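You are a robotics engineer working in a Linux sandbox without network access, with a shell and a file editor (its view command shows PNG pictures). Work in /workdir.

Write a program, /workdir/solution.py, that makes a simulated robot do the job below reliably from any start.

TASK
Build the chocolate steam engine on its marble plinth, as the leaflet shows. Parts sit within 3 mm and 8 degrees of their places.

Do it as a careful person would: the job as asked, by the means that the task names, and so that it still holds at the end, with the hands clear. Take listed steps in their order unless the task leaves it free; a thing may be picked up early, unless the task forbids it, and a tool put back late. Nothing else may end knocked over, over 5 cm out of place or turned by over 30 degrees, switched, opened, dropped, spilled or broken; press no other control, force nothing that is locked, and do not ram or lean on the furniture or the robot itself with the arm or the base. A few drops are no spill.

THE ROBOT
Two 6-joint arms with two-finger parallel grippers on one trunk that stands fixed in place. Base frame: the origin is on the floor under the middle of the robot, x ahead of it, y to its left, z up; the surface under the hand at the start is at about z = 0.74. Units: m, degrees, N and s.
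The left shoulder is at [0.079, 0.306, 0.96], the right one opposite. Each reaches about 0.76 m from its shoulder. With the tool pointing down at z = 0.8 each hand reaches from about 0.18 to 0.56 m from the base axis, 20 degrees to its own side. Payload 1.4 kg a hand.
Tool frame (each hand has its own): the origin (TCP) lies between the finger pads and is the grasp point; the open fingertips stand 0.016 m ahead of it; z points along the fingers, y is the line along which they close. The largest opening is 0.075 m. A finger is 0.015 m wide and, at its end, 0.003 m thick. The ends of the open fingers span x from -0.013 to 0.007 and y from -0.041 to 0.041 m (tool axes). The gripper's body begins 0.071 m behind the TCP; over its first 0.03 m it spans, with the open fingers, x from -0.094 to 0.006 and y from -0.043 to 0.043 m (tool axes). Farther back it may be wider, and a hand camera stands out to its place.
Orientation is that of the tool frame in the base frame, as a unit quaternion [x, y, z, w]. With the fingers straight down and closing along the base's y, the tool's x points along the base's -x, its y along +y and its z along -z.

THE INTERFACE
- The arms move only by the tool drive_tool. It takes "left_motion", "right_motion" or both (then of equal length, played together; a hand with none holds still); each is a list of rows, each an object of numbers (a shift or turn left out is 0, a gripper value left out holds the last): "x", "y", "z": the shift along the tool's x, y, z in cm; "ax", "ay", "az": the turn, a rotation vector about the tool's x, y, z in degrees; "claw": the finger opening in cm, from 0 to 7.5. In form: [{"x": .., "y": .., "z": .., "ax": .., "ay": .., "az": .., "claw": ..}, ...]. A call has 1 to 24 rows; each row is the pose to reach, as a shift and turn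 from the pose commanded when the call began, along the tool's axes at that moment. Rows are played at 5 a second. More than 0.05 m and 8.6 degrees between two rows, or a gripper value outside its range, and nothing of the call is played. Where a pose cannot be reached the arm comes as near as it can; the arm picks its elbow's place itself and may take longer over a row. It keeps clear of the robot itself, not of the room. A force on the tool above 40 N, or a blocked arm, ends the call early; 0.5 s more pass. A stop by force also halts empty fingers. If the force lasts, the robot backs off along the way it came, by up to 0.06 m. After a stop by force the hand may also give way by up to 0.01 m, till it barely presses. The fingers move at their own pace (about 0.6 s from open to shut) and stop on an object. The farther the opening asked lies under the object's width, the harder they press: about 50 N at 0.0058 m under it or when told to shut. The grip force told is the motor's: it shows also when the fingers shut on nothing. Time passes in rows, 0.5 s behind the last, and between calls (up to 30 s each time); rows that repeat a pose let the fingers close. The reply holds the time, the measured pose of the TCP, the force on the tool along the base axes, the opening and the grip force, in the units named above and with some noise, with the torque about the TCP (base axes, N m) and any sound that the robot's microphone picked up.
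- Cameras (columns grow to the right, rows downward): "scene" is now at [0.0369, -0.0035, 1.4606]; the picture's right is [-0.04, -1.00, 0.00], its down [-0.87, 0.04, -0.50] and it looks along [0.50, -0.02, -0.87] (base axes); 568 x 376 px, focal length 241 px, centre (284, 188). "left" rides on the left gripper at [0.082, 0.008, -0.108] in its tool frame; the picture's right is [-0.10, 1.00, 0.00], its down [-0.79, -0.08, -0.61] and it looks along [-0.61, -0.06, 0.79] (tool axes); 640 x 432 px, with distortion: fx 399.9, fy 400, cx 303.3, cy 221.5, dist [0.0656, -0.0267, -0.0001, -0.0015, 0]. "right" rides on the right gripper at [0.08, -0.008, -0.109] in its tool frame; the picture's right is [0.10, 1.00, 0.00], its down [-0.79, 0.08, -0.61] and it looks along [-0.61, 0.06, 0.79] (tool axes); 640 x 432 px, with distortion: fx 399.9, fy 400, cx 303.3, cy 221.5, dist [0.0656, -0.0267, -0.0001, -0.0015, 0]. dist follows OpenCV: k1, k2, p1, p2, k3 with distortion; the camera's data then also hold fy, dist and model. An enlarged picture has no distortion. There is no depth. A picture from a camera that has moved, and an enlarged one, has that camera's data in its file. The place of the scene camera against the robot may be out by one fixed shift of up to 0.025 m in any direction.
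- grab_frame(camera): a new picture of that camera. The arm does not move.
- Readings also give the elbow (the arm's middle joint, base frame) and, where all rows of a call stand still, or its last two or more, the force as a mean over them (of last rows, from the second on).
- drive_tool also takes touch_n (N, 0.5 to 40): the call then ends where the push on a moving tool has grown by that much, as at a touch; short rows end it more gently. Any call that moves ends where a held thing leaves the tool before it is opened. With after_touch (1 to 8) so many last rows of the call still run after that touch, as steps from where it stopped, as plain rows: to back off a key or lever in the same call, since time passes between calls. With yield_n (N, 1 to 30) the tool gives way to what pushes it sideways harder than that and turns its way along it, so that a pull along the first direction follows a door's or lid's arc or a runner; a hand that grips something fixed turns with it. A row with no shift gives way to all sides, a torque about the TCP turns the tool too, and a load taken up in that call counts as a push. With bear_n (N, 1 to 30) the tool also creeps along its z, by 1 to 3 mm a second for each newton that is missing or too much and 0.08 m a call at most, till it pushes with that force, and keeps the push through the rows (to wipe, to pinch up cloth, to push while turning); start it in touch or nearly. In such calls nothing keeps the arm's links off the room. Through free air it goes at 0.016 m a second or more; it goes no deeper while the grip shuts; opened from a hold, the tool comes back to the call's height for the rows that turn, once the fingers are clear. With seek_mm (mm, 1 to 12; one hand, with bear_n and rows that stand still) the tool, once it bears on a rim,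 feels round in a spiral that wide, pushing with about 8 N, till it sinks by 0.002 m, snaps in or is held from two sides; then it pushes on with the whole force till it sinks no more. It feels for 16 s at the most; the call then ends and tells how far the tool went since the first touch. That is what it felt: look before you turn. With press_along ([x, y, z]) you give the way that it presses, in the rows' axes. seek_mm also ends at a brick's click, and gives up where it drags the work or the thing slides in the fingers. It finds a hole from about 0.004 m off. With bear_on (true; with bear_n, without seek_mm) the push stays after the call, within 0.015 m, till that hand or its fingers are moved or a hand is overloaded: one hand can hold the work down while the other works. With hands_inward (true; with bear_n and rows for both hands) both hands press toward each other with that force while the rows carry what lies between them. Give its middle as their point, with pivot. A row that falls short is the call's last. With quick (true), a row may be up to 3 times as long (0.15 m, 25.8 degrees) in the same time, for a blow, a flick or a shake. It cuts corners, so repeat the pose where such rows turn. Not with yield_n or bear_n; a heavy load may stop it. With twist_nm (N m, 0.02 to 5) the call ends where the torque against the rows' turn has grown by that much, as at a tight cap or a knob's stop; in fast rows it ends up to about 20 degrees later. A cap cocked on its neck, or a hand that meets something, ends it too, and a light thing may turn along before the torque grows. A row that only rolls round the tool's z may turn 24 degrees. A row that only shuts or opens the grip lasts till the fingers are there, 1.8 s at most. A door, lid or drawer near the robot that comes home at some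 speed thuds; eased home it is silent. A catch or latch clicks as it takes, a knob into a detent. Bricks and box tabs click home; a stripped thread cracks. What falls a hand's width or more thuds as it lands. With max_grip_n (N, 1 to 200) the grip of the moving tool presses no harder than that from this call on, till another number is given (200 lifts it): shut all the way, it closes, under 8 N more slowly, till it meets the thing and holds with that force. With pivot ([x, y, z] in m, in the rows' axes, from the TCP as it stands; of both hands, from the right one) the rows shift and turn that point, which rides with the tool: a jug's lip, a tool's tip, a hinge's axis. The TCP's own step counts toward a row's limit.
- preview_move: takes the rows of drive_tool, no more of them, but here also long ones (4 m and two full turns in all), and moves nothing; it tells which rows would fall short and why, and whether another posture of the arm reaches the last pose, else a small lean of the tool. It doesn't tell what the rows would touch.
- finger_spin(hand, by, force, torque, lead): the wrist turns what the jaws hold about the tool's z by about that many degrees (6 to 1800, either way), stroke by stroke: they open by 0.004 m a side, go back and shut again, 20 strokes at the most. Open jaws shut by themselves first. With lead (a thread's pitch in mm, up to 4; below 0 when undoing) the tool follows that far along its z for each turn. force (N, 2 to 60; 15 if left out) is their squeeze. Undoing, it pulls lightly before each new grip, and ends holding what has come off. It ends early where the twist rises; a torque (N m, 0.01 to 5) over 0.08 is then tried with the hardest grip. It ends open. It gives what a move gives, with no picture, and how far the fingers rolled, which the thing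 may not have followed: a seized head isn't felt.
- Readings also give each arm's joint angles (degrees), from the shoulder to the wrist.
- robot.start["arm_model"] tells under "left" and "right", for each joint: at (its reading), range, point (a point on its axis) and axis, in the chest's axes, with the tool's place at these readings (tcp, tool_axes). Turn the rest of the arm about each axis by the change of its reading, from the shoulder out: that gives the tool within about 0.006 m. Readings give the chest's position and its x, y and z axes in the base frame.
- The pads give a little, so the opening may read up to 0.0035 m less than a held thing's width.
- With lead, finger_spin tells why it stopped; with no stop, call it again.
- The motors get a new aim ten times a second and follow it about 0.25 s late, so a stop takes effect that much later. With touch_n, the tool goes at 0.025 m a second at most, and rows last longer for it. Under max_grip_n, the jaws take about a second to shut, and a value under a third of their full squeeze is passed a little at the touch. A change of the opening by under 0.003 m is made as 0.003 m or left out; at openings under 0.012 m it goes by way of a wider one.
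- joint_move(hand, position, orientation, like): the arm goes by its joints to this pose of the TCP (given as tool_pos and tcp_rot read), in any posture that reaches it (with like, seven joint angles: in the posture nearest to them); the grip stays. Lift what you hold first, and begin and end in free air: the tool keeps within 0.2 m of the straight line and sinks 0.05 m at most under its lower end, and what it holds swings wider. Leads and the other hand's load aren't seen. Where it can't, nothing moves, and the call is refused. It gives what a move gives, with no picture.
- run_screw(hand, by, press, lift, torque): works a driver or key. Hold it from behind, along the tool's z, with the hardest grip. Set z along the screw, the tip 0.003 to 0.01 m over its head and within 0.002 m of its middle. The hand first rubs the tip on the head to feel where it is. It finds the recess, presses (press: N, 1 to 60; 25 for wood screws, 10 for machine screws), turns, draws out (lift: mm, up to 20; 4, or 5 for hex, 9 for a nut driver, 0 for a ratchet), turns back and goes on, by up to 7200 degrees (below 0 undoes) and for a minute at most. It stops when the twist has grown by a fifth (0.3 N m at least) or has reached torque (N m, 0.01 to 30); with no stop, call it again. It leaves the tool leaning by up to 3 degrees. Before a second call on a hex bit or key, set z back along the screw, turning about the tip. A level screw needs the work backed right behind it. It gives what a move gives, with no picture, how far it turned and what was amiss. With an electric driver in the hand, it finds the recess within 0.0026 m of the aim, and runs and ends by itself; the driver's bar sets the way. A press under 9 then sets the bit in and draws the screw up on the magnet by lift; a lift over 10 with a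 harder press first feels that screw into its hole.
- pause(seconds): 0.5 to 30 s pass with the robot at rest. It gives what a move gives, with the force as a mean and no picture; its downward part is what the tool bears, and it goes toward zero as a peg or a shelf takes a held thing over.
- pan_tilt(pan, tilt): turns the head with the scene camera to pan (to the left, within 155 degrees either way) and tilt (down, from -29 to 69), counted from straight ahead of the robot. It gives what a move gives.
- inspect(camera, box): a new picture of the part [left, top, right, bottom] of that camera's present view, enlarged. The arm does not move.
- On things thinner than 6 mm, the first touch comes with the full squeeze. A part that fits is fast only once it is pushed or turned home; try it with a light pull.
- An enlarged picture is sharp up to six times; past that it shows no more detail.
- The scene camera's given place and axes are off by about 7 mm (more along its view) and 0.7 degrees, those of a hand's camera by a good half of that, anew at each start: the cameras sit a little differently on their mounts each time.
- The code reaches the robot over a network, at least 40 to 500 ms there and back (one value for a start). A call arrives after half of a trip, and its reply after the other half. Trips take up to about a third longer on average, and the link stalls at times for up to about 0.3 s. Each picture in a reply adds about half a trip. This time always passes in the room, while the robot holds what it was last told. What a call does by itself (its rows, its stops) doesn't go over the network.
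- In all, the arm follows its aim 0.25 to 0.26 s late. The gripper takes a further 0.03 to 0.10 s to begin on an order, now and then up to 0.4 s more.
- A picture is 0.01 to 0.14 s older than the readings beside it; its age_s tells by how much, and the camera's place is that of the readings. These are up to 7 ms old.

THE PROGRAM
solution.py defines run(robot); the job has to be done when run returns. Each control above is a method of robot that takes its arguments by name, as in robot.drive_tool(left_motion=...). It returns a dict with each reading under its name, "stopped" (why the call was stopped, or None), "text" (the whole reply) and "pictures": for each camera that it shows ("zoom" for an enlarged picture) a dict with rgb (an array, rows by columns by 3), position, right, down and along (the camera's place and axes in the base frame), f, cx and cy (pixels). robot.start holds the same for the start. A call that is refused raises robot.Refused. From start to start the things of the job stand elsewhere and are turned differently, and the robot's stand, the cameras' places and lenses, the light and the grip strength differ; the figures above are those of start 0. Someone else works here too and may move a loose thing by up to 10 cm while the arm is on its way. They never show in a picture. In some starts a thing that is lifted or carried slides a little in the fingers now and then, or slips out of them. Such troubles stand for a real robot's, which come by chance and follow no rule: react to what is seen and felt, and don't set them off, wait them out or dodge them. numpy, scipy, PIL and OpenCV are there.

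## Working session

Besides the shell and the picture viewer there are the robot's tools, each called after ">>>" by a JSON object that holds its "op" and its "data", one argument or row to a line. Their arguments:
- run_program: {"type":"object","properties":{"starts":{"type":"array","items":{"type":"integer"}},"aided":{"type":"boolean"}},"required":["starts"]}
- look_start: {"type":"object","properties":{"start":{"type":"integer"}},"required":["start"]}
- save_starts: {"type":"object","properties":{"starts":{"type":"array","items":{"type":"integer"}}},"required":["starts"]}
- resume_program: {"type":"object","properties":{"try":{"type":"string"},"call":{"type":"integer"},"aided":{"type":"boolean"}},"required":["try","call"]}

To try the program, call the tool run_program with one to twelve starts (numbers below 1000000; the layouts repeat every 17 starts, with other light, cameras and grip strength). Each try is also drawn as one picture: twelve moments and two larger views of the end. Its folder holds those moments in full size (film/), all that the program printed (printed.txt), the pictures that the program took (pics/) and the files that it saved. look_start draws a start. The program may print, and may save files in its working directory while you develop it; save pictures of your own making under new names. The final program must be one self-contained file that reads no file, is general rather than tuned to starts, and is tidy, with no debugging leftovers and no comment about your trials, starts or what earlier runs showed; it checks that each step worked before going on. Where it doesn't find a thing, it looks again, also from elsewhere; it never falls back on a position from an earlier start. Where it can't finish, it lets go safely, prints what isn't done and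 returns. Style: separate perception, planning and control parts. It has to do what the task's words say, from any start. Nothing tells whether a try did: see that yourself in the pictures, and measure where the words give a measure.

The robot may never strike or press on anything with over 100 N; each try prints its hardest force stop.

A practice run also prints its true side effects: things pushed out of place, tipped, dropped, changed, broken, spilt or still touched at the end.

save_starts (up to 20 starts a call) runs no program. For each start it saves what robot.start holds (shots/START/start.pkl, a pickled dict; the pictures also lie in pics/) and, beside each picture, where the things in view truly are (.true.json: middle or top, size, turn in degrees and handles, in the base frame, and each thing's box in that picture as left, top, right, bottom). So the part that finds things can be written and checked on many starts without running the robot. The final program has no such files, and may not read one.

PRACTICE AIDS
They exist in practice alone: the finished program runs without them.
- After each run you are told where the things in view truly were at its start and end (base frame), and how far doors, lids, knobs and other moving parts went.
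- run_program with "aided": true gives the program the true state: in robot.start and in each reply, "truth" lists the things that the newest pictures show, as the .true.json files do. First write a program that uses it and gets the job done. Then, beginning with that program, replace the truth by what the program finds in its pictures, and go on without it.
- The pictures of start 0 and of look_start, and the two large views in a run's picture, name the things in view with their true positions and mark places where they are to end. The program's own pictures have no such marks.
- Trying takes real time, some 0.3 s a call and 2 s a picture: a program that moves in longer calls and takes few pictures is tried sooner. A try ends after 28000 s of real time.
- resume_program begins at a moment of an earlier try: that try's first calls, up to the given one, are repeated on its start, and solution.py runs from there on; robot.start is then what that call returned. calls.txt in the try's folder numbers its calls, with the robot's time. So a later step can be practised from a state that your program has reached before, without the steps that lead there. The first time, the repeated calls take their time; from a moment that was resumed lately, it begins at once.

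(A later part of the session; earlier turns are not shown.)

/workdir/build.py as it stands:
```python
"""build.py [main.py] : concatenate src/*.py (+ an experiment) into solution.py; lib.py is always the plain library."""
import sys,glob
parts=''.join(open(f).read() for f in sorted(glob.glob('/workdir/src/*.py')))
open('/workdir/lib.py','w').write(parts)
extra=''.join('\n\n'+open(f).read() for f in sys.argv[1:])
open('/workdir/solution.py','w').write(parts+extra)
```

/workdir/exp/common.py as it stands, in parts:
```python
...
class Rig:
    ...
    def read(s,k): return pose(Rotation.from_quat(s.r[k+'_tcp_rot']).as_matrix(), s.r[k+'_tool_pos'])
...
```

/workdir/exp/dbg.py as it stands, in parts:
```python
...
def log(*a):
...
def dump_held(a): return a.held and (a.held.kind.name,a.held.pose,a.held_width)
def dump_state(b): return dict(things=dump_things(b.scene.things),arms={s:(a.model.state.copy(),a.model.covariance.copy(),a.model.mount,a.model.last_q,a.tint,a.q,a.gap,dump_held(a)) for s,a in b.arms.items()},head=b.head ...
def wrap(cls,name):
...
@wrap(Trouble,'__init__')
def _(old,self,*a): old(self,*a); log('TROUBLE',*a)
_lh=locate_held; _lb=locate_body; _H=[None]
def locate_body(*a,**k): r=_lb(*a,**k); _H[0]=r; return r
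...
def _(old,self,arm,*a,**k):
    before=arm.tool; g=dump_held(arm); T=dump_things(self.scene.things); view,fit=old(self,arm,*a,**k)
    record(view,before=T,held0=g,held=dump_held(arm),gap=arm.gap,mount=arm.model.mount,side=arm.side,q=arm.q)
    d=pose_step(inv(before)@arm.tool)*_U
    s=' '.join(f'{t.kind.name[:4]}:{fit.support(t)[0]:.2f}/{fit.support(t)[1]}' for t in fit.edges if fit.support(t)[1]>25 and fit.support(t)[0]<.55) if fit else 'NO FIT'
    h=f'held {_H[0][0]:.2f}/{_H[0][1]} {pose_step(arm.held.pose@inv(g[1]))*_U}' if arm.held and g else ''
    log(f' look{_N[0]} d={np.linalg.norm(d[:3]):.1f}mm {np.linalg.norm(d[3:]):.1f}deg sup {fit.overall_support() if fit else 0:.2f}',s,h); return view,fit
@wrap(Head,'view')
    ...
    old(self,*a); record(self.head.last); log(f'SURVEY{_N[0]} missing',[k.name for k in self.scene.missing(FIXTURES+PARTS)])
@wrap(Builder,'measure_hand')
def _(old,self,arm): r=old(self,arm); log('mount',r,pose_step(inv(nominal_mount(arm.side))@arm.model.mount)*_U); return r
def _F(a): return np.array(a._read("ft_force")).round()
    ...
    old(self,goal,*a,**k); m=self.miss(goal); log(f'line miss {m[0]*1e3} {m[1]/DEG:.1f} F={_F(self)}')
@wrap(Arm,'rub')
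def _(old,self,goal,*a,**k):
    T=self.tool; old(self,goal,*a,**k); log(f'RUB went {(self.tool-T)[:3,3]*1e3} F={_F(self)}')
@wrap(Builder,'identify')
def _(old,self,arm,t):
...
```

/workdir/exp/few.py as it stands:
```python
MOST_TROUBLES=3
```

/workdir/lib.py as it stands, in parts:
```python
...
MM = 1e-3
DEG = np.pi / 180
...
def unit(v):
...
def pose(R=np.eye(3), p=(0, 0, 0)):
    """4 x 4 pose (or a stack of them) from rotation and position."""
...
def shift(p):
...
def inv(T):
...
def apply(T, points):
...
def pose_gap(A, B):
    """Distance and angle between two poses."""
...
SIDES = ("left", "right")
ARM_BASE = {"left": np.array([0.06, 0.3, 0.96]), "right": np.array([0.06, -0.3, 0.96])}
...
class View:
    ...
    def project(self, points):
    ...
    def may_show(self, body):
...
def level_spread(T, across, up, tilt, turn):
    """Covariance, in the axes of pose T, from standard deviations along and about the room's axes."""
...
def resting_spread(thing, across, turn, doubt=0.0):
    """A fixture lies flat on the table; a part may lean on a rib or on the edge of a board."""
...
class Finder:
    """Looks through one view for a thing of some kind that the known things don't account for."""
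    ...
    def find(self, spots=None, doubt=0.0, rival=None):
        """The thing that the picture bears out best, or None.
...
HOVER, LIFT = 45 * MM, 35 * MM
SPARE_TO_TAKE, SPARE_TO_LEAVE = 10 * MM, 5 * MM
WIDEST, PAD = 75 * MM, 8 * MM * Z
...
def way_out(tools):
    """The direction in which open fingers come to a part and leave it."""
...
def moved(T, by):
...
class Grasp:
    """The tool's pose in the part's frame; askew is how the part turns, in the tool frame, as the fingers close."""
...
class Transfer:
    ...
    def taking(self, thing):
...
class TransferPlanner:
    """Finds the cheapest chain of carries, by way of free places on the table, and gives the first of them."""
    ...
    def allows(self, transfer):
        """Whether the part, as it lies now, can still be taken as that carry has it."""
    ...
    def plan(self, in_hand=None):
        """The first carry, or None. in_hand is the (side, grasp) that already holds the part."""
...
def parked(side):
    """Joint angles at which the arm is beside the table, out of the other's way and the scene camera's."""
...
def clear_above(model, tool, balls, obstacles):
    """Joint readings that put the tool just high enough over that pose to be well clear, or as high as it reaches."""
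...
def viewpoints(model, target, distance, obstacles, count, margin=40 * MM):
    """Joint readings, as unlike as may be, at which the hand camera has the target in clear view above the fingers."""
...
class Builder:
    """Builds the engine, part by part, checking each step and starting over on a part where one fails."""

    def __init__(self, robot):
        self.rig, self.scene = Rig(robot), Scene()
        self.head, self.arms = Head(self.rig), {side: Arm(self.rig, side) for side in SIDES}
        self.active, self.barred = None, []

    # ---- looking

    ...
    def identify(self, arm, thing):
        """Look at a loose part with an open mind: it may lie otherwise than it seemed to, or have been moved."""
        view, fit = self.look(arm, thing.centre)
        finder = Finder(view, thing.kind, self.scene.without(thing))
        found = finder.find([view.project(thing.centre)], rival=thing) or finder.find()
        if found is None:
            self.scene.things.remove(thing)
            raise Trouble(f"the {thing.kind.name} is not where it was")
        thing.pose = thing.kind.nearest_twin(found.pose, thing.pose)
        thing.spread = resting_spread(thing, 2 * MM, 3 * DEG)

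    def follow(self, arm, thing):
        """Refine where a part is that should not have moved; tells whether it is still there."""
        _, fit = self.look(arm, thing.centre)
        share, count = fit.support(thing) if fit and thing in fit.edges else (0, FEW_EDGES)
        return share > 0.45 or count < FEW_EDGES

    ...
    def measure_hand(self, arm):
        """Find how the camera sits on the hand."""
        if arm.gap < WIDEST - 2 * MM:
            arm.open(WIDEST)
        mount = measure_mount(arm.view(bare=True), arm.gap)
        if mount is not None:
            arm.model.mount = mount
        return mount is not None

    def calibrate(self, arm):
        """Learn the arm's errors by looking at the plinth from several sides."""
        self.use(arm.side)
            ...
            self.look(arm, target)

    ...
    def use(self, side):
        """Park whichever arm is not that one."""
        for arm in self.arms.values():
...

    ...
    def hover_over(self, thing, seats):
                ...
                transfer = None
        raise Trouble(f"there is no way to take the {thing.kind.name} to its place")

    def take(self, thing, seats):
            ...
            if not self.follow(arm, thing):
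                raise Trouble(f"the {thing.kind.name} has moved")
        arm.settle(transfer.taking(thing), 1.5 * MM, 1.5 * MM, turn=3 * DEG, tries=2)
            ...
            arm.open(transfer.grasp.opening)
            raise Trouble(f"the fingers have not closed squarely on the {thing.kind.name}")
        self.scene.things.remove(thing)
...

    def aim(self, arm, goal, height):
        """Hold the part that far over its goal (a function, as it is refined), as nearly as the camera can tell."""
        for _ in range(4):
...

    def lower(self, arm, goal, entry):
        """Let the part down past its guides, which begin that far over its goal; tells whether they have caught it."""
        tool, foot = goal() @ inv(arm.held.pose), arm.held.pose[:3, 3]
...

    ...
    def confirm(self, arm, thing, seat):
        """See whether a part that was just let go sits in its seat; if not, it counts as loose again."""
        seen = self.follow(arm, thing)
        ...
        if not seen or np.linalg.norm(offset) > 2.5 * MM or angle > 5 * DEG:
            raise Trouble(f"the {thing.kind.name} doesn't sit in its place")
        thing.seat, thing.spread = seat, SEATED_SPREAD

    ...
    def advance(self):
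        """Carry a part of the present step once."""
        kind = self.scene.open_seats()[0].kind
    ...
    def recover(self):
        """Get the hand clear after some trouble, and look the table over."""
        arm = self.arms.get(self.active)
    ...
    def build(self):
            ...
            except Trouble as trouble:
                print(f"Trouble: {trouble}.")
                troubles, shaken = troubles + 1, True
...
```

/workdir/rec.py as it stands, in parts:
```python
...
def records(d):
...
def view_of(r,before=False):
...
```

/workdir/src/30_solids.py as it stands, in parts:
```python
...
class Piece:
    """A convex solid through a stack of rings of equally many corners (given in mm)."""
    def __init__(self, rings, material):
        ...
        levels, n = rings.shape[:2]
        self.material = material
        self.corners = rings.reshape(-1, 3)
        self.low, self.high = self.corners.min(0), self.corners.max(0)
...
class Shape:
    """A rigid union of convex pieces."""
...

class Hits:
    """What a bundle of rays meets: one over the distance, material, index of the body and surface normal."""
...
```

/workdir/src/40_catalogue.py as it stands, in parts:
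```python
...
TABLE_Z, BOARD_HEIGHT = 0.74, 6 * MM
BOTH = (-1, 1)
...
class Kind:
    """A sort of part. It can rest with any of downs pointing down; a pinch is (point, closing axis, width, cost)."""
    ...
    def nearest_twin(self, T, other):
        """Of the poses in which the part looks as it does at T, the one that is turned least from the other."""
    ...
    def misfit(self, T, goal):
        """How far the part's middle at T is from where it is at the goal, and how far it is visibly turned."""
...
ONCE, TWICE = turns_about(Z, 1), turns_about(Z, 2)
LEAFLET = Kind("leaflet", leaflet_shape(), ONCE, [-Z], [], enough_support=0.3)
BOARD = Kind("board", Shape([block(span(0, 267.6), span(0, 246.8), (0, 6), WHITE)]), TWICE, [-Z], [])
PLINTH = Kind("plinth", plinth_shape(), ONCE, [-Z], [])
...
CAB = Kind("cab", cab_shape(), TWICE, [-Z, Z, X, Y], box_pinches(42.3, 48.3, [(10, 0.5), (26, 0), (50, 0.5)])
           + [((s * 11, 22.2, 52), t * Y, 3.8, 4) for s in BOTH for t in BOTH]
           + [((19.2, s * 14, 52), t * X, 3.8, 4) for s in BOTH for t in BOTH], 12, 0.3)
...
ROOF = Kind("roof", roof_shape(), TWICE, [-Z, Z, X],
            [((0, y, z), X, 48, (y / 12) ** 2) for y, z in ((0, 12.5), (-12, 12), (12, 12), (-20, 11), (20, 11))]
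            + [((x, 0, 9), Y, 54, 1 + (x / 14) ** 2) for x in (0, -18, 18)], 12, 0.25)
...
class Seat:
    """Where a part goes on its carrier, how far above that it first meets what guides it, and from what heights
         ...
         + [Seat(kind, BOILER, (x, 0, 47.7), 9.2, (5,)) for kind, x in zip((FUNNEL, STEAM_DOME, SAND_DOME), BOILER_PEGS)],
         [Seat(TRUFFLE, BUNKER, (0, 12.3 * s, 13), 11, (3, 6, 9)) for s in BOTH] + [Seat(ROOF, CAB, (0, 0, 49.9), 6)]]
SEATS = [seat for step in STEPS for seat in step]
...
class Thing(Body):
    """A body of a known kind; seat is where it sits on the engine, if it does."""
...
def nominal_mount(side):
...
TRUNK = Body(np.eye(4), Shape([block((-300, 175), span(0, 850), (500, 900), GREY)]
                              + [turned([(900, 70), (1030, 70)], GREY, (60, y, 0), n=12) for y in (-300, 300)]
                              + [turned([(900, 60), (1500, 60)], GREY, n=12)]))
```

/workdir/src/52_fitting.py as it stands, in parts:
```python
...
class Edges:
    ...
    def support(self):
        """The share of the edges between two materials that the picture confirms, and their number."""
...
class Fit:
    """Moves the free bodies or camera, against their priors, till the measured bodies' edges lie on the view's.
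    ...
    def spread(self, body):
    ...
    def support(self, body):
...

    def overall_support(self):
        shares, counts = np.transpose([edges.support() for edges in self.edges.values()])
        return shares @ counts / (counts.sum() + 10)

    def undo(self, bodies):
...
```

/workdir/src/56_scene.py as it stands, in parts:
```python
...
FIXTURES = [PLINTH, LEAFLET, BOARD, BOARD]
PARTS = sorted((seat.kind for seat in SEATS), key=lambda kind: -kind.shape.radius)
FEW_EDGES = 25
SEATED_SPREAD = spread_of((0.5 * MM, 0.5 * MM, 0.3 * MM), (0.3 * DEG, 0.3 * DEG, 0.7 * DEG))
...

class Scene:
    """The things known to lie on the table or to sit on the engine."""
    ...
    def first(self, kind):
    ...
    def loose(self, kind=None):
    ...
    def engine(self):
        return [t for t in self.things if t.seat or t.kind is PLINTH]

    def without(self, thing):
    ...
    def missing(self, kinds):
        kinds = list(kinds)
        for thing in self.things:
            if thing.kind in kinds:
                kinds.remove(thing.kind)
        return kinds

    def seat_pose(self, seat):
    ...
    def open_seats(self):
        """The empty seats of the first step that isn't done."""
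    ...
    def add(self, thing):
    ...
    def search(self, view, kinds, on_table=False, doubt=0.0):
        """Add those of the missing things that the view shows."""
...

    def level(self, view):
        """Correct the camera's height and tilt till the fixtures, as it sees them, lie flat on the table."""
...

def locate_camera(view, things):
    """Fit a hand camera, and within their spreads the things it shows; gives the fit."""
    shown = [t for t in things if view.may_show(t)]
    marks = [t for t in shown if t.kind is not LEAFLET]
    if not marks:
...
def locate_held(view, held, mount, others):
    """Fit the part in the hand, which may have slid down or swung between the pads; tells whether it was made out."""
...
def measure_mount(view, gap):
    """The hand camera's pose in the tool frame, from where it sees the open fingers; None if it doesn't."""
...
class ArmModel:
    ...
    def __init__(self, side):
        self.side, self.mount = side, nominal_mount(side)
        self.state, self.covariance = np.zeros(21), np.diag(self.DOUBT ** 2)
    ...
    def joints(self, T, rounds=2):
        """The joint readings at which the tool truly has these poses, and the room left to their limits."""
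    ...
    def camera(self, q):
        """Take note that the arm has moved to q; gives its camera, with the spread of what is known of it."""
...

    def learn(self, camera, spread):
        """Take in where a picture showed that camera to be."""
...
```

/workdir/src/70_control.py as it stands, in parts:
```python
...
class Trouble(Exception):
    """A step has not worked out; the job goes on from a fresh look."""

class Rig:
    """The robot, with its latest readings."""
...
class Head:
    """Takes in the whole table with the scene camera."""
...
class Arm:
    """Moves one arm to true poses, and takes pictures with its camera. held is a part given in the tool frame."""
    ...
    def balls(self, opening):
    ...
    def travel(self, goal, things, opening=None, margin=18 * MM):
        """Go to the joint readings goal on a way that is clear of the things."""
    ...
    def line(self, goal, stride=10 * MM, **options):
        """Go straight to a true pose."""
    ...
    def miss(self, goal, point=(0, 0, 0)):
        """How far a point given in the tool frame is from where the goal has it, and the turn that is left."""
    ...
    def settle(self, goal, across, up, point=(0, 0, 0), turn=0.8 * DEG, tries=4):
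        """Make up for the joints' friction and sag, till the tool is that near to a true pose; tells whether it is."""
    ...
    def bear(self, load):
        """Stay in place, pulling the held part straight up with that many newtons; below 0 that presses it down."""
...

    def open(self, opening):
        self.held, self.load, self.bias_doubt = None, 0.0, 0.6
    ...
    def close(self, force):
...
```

```bash
cd /workdir && python3 - <<'EOF'
def sub(f,a,b,n=1):
    s=open(f).read(); assert s.count(a)>=1,(f,a); open(f,'w').write(s.replace(a,b) if n==0 else s.replace(a,b,n))
f='src/30_solids.py'
sub(f,'''        self.material = material
        self.corners = rings.reshape(-1, 3)''','''        self.rings, self.material = rings, material
        self.corners = rings.reshape(-1, 3)''')
sub(f,'''class Hits:''','''def merged_shape(bodies):
    """The shape of these bodies together, in the frame of the first."""
    return Shape([Piece(apply(inv(bodies[0].pose) @ body.pose, piece.rings) / MM, piece.material)
                  for body in bodies for piece in body.shape.pieces])


class Hits:''')
f='src/40_catalogue.py'
sub(f,'for s in BOTH] + [Seat(ROOF, CAB, (0, 0, 49.9), 6)]]','for s in BOTH],\n         [Seat(ROOF, CAB, (0, 0, 49.9), 6)]]')
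f='src/56_scene.py'
sub(f,'''    def level(self, view):''','''    def relocate_engine(self, view):
        """Follow the plinth, and what sits on it, if it has been moved; tells how far that was."""
        engine, plinth = self.engine(), self.first(PLINTH)
        kind = Kind("engine", merged_shape(engine), ONCE, [-Z], [], enough_support=0.45)
        finder = Finder(view, kind, [t for t in self.things if t.kind is BOARD], True)
        found = finder.find(rival=Thing(plinth.pose, kind.shape, kind=kind))
        distance = np.linalg.norm(found.corners - apply(plinth.pose, kind.shape.corners), axis=1).max() if found else 0
        if distance < 2.5 * MM:
            return 0.0
        change = found.pose @ inv(plinth.pose)
        for thing in engine:
            thing.pose = change @ thing.pose
        return distance

    def forget_unseen(self, view):
        """Drop the things that the view doesn't show where they are believed to be."""
        for thing in [t for t in self.things if t.kind is not PLINTH]:
            believed = thing.pose
            share, count = locate_body(view, thing, self.things, [believed], 4 * MM)
            thing.pose = believed
            if (count >= FEW_EDGES and share < 0.3) if thing.seat else share < thing.kind.enough_support:
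                self.things.remove(thing)

    def level(self, view):''')
sub(f,'''        return [t for t in self.things if t.seat or t.kind is PLINTH]''','''        return [self.first(PLINTH)] + [t for t in self.things if t.seat]''')
sub(f,'''def locate_camera(view, things):
    """Fit a hand camera, and within their spreads the things it shows; gives the fit."""
    shown = [t for t in things if view.may_show(t)]
    marks = [t for t in shown if t.kind is not LEAFLET]''','''def locate_camera(view, things, doubtful=None):
    """Fit a hand camera, and within their spreads the things it shows, but for a doubtful one; gives the fit."""
    shown = [t for t in things if view.may_show(t)]
    marks = [t for t in shown if t.kind is not LEAFLET and t is not doubtful]''')
sub(f,'''    def learn(self, camera, spread):''','''    def shake(self, doubt):
        """Allow for the scene having shifted against the arm by about that much."""
        self.covariance[self.SHIFT[:2], self.SHIFT[:2]] += doubt ** 2

    def learn(self, camera, spread):''')
f='src/52_fitting.py'
sub(f,'''    def overall_support(self):
        shares, counts = np.transpose([edges.support() for edges in self.edges.values()])
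        return shares @ counts / (counts.sum() + 10)''','''    def overall_support(self, bodies):
        """The share of these bodies' edges that the picture confirms, and their number."""
        shares, counts = np.transpose([(0, 0)] + [self.support(body) for body in bodies if body in self.edges])
        return shares @ counts / (counts.sum() + 10), counts.sum()''')
f='src/70_control.py'
sub(f,'''class Rig:''','''class SceneChanged(Trouble):
    """Something doesn't lie where it is believed to."""


class Rig:''')
EOF
cat > src/80_task.py <<'EOF'


# ======================================================================================
# The job: watching
# ======================================================================================

class Watcher:
    """Keeps the scene, and the arms' models, true to what the cameras see."""

    def __init__(self, scene, head, arms):
        self.scene, self.head, self.arms = scene, head, arms

    def look(self, arm, focus, doubtful=None):
        """Locate the arm, and what it holds, from a picture; gives the view and, if it holds good, the fit."""
        view = arm.view(focus)
        fit = locate_camera(view, self.scene.things, doubtful)
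        good = fit and fit.overall_support(fit.edges)[0] > 0.5
        if good:
            arm.model.learn(view.camera, fit.spread(view.camera))
        if fit:
            fit.undo([t for t in fit.edges if fit.support(t)[0] < 0.5 or t.kind in FIXTURES] if good else fit.slots)
        if arm.held:
            locate_held(view, arm.held, arm.model.mount, self.scene.things)
        return view, fit if good else None

    def look_at_engine(self, arm, focus):
        """Look, and make sure that the engine stands where it did."""
        view, fit = self.look(arm, focus)
        share, count = (fit or Fit(view, self.scene.things, self.scene.engine(), [], reaches=[1.2 * MM])).overall_support(
            self.scene.engine())
        if share < 0.35 and count > 2 * FEW_EDGES:
            raise SceneChanged("the engine is not where it was")

    def identify(self, arm, thing):
        """Look at a loose part with an open mind: it may lie otherwise than it seemed to, or have been moved."""
        view, _ = self.look(arm, thing.centre, thing)
        finder = Finder(view, thing.kind, self.scene.without(thing))
        found = finder.find([view.project(thing.centre)], rival=thing) or finder.find()
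        if found is None:
            self.scene.things.remove(thing)
            raise SceneChanged(f"the {thing.kind.name} is not where it was")
        thing.pose = thing.kind.nearest_twin(found.pose, thing.pose)
        thing.spread = resting_spread(thing, 2 * MM, 3 * DEG)

    def follow(self, arm, thing):
        """Refine where a part is that should not have moved; tells whether it is still there."""
        view, fit = self.look(arm, thing.centre)
        share, count = fit.support(thing) if fit and thing in fit.edges else (0, FEW_EDGES)
        if share < 0.5 and count >= FEW_EDGES:
            believed = thing.pose
            share, count = locate_body(view, thing, self.scene.things, [believed], 6 * MM)
            if share < 0.45 or count < FEW_EDGES:
                thing.pose = believed
        return share >= 0.45 or count < FEW_EDGES

    def survey(self):
        """Bring the scene up to date with the scene camera; the arms have to be parked."""
        view = self.head.view()
        if self.scene.first(PLINTH):
            distance = self.scene.relocate_engine(view)
            for arm in self.arms:
                arm.model.shake(min(distance / 2, 4 * MM))
            self.scene.forget_unseen(view)
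        else:
            self.scene.things = []
            self.scene.search(view, FIXTURES, True, 15 * MM)
            if not self.scene.first(PLINTH):
                raise Trouble("the plinth is nowhere to be seen")
            self.scene.level(view)
        self.scene.search(view, FIXTURES + self.not_in_hand(), True)

    def not_in_hand(self):
        return without_each(PARTS, [arm.held.kind for arm in self.arms if arm.held])

    def measure_hand(self, arm):
        """Find how the camera sits on the hand; tells whether it could."""
        if arm.gap < WIDEST - 2 * MM:
            arm.open(WIDEST)
        mount = measure_mount(arm.view(bare=True), arm.gap)
        if mount is not None:
            arm.model.mount = mount
        return mount is not None

    def calibrate(self, arm):
        """Learn the arm's errors by looking at the plinth from several sides."""
        target = self.scene.first(PLINTH).centre
        for goal in viewpoints(arm.model, target, 0.28, self.scene.things + [TRUNK], 3, 70 * MM):
            arm.travel(goal, self.scene.things, margin=60 * MM)
            if arm.model.mount_measured or self.measure_hand(arm):
                self.look_at_engine(arm, target)

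    def sweep(self, arm, kind):
        """Search that arm's half of the table for a part with the hand camera."""
        for x, y in itertools.product((0.35, 0.65), ARM_BASE[arm.side][1] + np.array([-0.2, 0, 0.2])):
            target = np.array([x, y, TABLE_Z])
            for goal in viewpoints(arm.model, target, 0.3, self.scene.things + [TRUNK], 1, 70 * MM):
                arm.travel(goal, self.scene.things, margin=60 * MM)
                self.scene.search(self.look(arm, target)[0], [k for k in self.not_in_hand() if k is kind], True)
            if self.scene.loose(kind):
                return


# ======================================================================================
# The job: building
# ======================================================================================

GUARD_N, PRESS_N = 15, 2.5
MOST_TROUBLES = 16
NUDGES = np.array([(0, 0), (0, 0), (1.8, 0), (-1.8, 0), (0, 1.5), (0, -1.5)]) * MM


class Builder:
    """Builds the engine, part by part, checking each step and starting over on a part where one fails."""

    def __init__(self, robot):
        rig, self.scene = Rig(robot), Scene()
        self.arms = {side: Arm(rig, side) for side in SIDES}
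        self.watcher = Watcher(self.scene, Head(rig), list(self.arms.values()))
        self.active, self.origin = None, None
        self.uncalibrated, self.barred, self.retried = list(self.arms.values()), [], set()

    def use(self, side):
        """Park whichever arm is not that one."""
        for arm in self.arms.values():
            if arm.side != side and np.abs(arm.q - parked(arm.side)).max() > 10 * DEG:
                arm.travel(parked(arm.side), self.scene.things, margin=30 * MM)
        self.active = self.arms.get(side)
        return self.active

    def planner(self, thing):
        seats = [seat for seat in self.scene.open_seats() if seat.kind is thing.kind]
        models = [arm.model for arm in self.arms.values()]
        return TransferPlanner(self.scene, models, thing, seats, self.barred, self.active and self.active.side)

    # ---- taking a part

    def choose(self):
        """A loose part of the present step for which there is a way to its seat, and the first carry of that way."""
        kinds = list(dict.fromkeys(seat.kind for seat in self.scene.open_seats()))
        here = self.active.tool[:3, 3] if self.active else np.zeros(3)
        for kind in kinds:
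            for thing in sorted(self.scene.loose(kind), key=lambda t: np.linalg.norm(t.centre - here)):
                if transfer := self.planner(thing).plan():
                    return thing, transfer
        for kind, side in itertools.product(kinds, SIDES):
            if kind in self.scene.missing(PARTS):
                self.watcher.sweep(self.use(side), kind)
                if kind not in self.scene.missing(PARTS):
                    return self.choose()
        raise Trouble(f"there is no {kinds[0].name} that can be taken to its place")

    def hover_over(self, thing, transfer):
        """Bring a hand over the part, planning anew till what it sees bears the plan out; gives that plan."""
        for attempt in range(5):
            arm, tool = self.use(transfer.side), transfer.taking(thing)
            arm.travel(arm.model.joints(moved(tool, HOVER * way_out(tool)))[0], self.scene.things, transfer.grasp.opening)
            if attempt == 0 or not self.watcher.follow(arm, thing):
                self.watcher.identify(arm, thing)
            distance, angle = pose_gap(tool, transfer.taking(thing))
            if angle > 20 * DEG or not self.planner(thing).allows(transfer):
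                transfer = self.planner(thing).plan()
                if transfer is None:
                    break
            elif distance < 12 * MM and angle < 10 * DEG:
                return transfer
        raise Trouble(f"there is no way to take the {thing.kind.name} to its place")

    def take(self, thing, transfer):
        """Pick a loose part up."""
        transfer = self.hover_over(thing, transfer)
        arm = self.active
        for distance, leeway in ((0.6 * HOVER, 2 * MM), (0, 1 * MM)):
            tool = transfer.taking(thing)
            goal = moved(tool, distance * way_out(tool))
            arm.line(goal, touch_n=GUARD_N)
            arm.settle(goal, leeway, leeway, tries=3)
            if not self.watcher.follow(arm, thing):
                raise SceneChanged(f"the {thing.kind.name} has moved")
        arm.settle(transfer.taking(thing), 1.5 * MM, 1.5 * MM, turn=3 * DEG, tries=2)
        grip = transfer.grip(thing, arm.tool)
        arm.close(thing.kind.grip_n)
        if not -4.5 * MM < arm.gap - transfer.grasp.width < 2.5 * MM:
            self.barred.append((arm.side, tool))
            arm.open(transfer.grasp.opening)
            raise Trouble(f"the fingers have not closed squarely on the {thing.kind.name}")
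        self.scene.things.remove(thing)
        self.origin = thing.pose
        arm.hold(Thing(grip, thing.shape, kind=thing.kind))
        arm.line(moved(arm.tool, LIFT * Z))
        self.watcher.look(arm, apply(arm.tool, arm.held.centre))

    # ---- leaving a part

    def bring_over(self, arm, goal):
        tool = goal @ inv(arm.held.pose)
        arm.travel(clear_above(arm.model, tool, arm.balls(arm.gap), self.scene.things), self.scene.things)

    def aim(self, arm, goal, height):
        """Hold the part that far over its goal (a function, as it is refined), as nearly as the camera can tell."""
        for _ in range(4):
            tool = moved(goal(), height * Z) @ inv(arm.held.pose)
            if pose_gap(arm.tool, tool)[0] > 4 * MM:
                arm.line(tool, 6 * MM, touch_n=GUARD_N)
            arm.settle(tool, 0.7 * MM, 1.5 * MM, arm.held.pose[:3, 3], tries=3)
            self.watcher.look_at_engine(arm, goal()[:3, 3])
            offset, angle = arm.held.kind.misfit(arm.tool @ arm.held.pose, goal())
            if np.linalg.norm(offset[:2]) < 1.1 * MM and angle < 1.5 * DEG:
                return

    def sink(self, arm, goal, height):
        """Let the part down till it is that far over its goal, pressing gently if it sticks; tells whether it got there."""
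        tool, foot = moved(goal, height * Z) @ inv(arm.held.pose), arm.held.pose[:3, 3]
        arm.line(tool, 3 * MM, free=False, touch_n=GUARD_N)
        if arm.miss(tool, foot)[0][2] < -2 * MM:
            arm.bear(-PRESS_N)
            arm.bear(arm.held.kind.weight_n)
        return arm.miss(tool, foot)[0][2] > -2.3 * MM

    def lower(self, arm, goal, entry):
        """Let the part down past its guides, which begin that far over its goal; tells whether they have caught it."""
        if entry < 7 * MM or self.sink(arm, goal(), entry - 4.5 * MM):
            self.sink(arm, goal(), -0.3 * MM)
        self.watcher.look_at_engine(arm, goal()[:3, 3])
        offset, angle = arm.held.kind.misfit(arm.tool @ arm.held.pose, goal())
        return np.linalg.norm(offset[:2]) < 2.5 * MM and offset[2] < np.clip(entry - 3 * MM, 2.5 * MM, 6 * MM) and angle < 10 * DEG

    def release(self, arm, T):
        """Let go of the part, which is to come to rest at that pose, and draw the hand back; gives the part."""
        thing = Thing(T, arm.held.shape, level_spread(T, 1.5 * MM, 1.5 * MM, 3 * DEG, 3 * DEG), arm.held.kind)
        arm.bear(0)
        self.scene.things.append(thing)
        arm.open(arm.gap + SPARE_TO_LEAVE + 1 * MM)
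        arm.line(moved(arm.tool, HOVER * way_out(arm.tool)))
        return thing

    def set_aside(self, arm, goal):
        """Put the part in the hand down on the table."""
        self.bring_over(arm, goal)
        for height in (20 * MM, 6 * MM):
            self.watcher.look(arm, goal[:3, 3])
            arm.line(moved(goal, height * Z) @ inv(arm.held.pose), 6 * MM, touch_n=GUARD_N)
        self.watcher.look(arm, goal[:3, 3])
        arm.line(moved(goal, -1.5 * MM * Z) @ inv(arm.held.pose), 3 * MM, free=False, touch_n=GUARD_N)
        self.watcher.identify(arm, self.release(arm, goal))

    def fit(self, arm, seat, goal_now):
        """Put the part in the hand into its seat, at that pose or sliding down from it."""
        relative, nudge = inv(self.scene.seat_pose(seat)) @ goal_now, np.zeros(3)
        entry = max(seat.entry * MM - relative[2, 3], 0)

        def goal():
            return moved(self.scene.seat_pose(seat) @ relative, nudge)

        self.bring_over(arm, goal())
        self.watcher.look_at_engine(arm, goal()[:3, 3])
        sight = unit((goal()[:3, 3] - (arm.tool @ arm.model.mount)[:3, 3]) * (1, 1, 0))
        for along, across in NUDGES:
            nudge = along * sight + across * np.cross(Z, sight)
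            self.aim(arm, goal, entry + 4 * MM)
            if self.lower(arm, goal, entry):
                return self.confirm(arm, self.release(arm, moved(goal(), -relative[2, 3] * Z - nudge)), seat)
            height = (arm.tool @ arm.held.pose)[2, 3] - goal()[2, 3]
            arm.line(moved(arm.tool, max(entry + 4 * MM - height, 3 * MM) * Z), 5 * MM)
        self.barred.append((arm.side, goal() @ inv(arm.held.pose)))
        raise Trouble(f"the {seat.kind.name} doesn't go into its place")

    def confirm(self, arm, thing, seat):
        """See whether a part that was just let go sits in its seat; if not, it counts as loose again."""
        seen = self.watcher.follow(arm, thing)
        offset, angle = thing.kind.misfit(thing.pose, self.scene.seat_pose(seat))
        if not seen or np.linalg.norm(offset) > (2.8 if seat in self.retried else 2.3) * MM or angle > 6 * DEG:
            self.retried.add(seat)
            raise Trouble(f"the {thing.kind.name} doesn't sit in its place")
        thing.seat, thing.spread = seat, SEATED_SPREAD

    def carry(self, arm):
        """Take the part in the hand to its seat or, for another grasp, to a free place on the table."""
        grasp = Grasp(inv(arm.held.pose), arm.gap + 1 * MM, 0.0)
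        transfer = self.planner(arm.held).plan((arm.side, grasp))
        if transfer is None:
            self.barred.append((arm.side, self.origin @ grasp.tool))
            self.set_aside(arm, self.origin)
            raise Trouble("the grasp was of no use")
        if transfer.seat:
            self.fit(arm, transfer.seat, transfer.goal)
        else:
            self.set_aside(arm, transfer.goal)

    # ---- the whole job

    def advance(self):
        """Carry a part of the present step once."""
        while self.uncalibrated:
            self.watcher.calibrate(self.use(self.uncalibrated[0].side))
            self.uncalibrated.pop(0)
        if not (self.active and self.active.held):
            self.take(*self.choose())
        self.carry(self.active)

    def recover(self, trouble):
        """Get the hand clear after some trouble, and look the table over."""
        arm = self.active
        if arm and arm.tool[2, 3] < TABLE_Z + 0.2:
            arm.line(moved(arm.tool, 25 * MM * (Z if arm.held else way_out(arm.tool))))
        if isinstance(trouble, SceneChanged) or not (arm and arm.held):
            self.use(None)
            self.watcher.survey()
            self.active = arm

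    def leave_off(self):
        """Set down what is still in a hand, and get both arms clear."""
        if self.active and self.active.held:
            self.set_aside(self.active, self.origin)
        self.use(None)

    def build(self):
        for arm in self.arms.values():
            self.watcher.measure_hand(arm)
        pending, troubles = SceneChanged(), 0
        while self.scene.open_seats() and troubles < MOST_TROUBLES:
            try:
                if pending:
                    self.recover(pending)
                    pending = None
                self.advance()
            except Trouble as trouble:
                print(f"Trouble: {trouble}.")
                pending, troubles = trouble, troubles + 1
        self.leave_off()


def run(robot):
    Builder(robot).build()
EOF
python3 - <<'EOF'
def sub(f,a,b,n=1):
    s=open(f).read(); assert s.count(a)>=1,(f,a); open(f,'w').write(s.replace(a,b) if n==0 else s.replace(a,b,n))
f='/workdir/src/56_scene.py'
sub(f,'''        kinds = list(kinds)
        for thing in self.things:
            if thing.kind in kinds:
                kinds.remove(thing.kind)
        return kinds
''','''        return without_each(kinds, [thing.kind for thing in self.things])
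''')
sub(f,'''class Scene:''','''def without_each(items, others):
    """The items, less one for each of the others."""
    items = list(items)
    for other in others:
        if other in items:
            items.remove(other)
    return items


class Scene:''')
sub(f,'self.side, self.mount = side, nominal_mount(side)','self.side, self.mount, self.mount_measured = side, nominal_mount(side), False')
sub('/workdir/src/80_task.py','            arm.model.mount = mount\n        return mount is not None','            arm.model.mount, arm.model.mount_measured = mount, True\n        return arm.model.mount_measured')
sub('/workdir/src/80_task.py','''            if arm.model.mount_measured or self.measure_hand(arm):
                self.look_at_engine(arm, target)''','''            if not arm.model.mount_measured:
                self.measure_hand(arm)
            self.look_at_engine(arm, target)''')
sub('/workdir/src/70_control.py','''    def open(self''','''    def hold(self, part):
        """Take note of the part between the shut fingers, and take up its weight."""
        self.held, self.held_width, self.load = part, self.gap, part.kind.weight_n

    def open(self''')
f='/workdir/exp/dbg.py'
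s=open(f).read()
s=s.replace("head=b.head.camera and b.head.camera.pose,barred=list(b.barred),active=b.active)","head=b.watcher.head.camera and b.watcher.head.camera.pose,barred=list(b.barred),active=b.active and b.active.side)")
for n in ('look','survey','measure_hand','identify'): s=s.replace(f"@wrap(Builder,'{n}')",f"@wrap(Watcher,'{n}')")
s=s.replace("fit.overall_support() if fit","fit.overall_support(fit.edges)[0] if fit")
a=s.index("@wrap(Arm,'rub')"); b=s.index("@wrap(Watcher,'identify')")
s=s[:a]+'''@wrap(Arm,'bear')
def _(old,self,load):
    T=self.tool; old(self,load)
    if load<0 or pose_gap(T,self.tool)[0]>1*MM: log(f'PRESS {load} went {(self.tool-T)[:3,3]*1e3} F={_F(self)}')
@wrap(Scene,'relocate_engine')
def _(old,self,v): r=old(self,v); log(f'ENGINE moved {r*1e3:.1f}'); return r
@wrap(Scene,'forget_unseen')
def _(old,self,v): T=list(self.things); old(self,v); log('FORGOT',[t.kind.name for t in T if t not in self.things])
'''+s[b:]
s=s.replace("old(self,*a); log('TROUBLE',*a)","old(self,*a); a and log('TROUBLE',*a)")
open(f,'w').write(s)
open('/workdir/exp/few.py','w').write('MOST_TROUBLES=4\n')
EOF
sed -i 's/RUB|/PRESS|/' brief.sh; python3 build.py exp/dbg.py exp/few.py && cat > tmp/t.py <<'EOF'
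from rec import *
R=records('014_start14')
for n in (134,141):
    v,T,h=view_of(R[n]); sc=Scene(); sc.things=T; t0=time.time()
    print(sc.relocate_engine(v),time.time()-t0); T=list(T); sc.forget_unseen(v); print([t.kind.name for t in T if t not in sc.things],time.time()-t0)
    for t in sc.engine(): t.pose=shift([.05,.04,0])@t.pose
    print(sc.relocate_engine(v),time.time()-t0)
    print(Fit(v,sc.things,sc.engine(),[],reaches=[1.2*MM]).overall_support(sc.engine()))
R=records('014_start2')
for n in (1,58,111):
    v,T,h=view_of(R[n]); sc=Scene(); sc.things=T; t0=time.time()
    print(sc.relocate_engine(v),time.time()-t0); T=list(T); sc.forget_unseen(v); print([t.kind.name for t in T if t not in sc.things],time.time()-t0)
EOF
python3 -c "exec(open('tmp/t.py').read())"
```

```text
0.012186723363593643 2.1385626792907715
['board'] 2.6515839099884033
0.06403106076997327 4.691987037658691
(np.float64(0.8924563521993338), np.float64(861.0))
0.012153450606670013 1.9625964164733887
['board'] 2.4295578002929688
0.06416429714653002 4.372553825378418
(np.float64(0.8966021655379073), np.float64(873.0))
0.0 1.1255192756652832
[] 1.5489425659179688
0.0 1.4204840660095215
[] 1.8683629035949707
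0.0 1.8947691917419434
[] 2.3229386806488037
```

```bash
cd /workdir && ls runs | tail -5 && python3 build.py exp/dbg.py exp/few.py && python3 -c "import ast;ast.parse(open('solution.py').read());print('ok')" && wc -l src/80_task.py solution.py && grep -n "def bear\|def hold\|def _sag\|class SceneChanged" src/70_control.py
```

```text
014_start1
014_start14
014_start2
015_start14
015_start2
ok
   334 src/80_task.py
  2280 solution.py
  2614 total
11:class SceneChanged(Trouble):
111:    def _sag(self, q):
176:    def bear(self, load):
181:    def hold(self, part):
```

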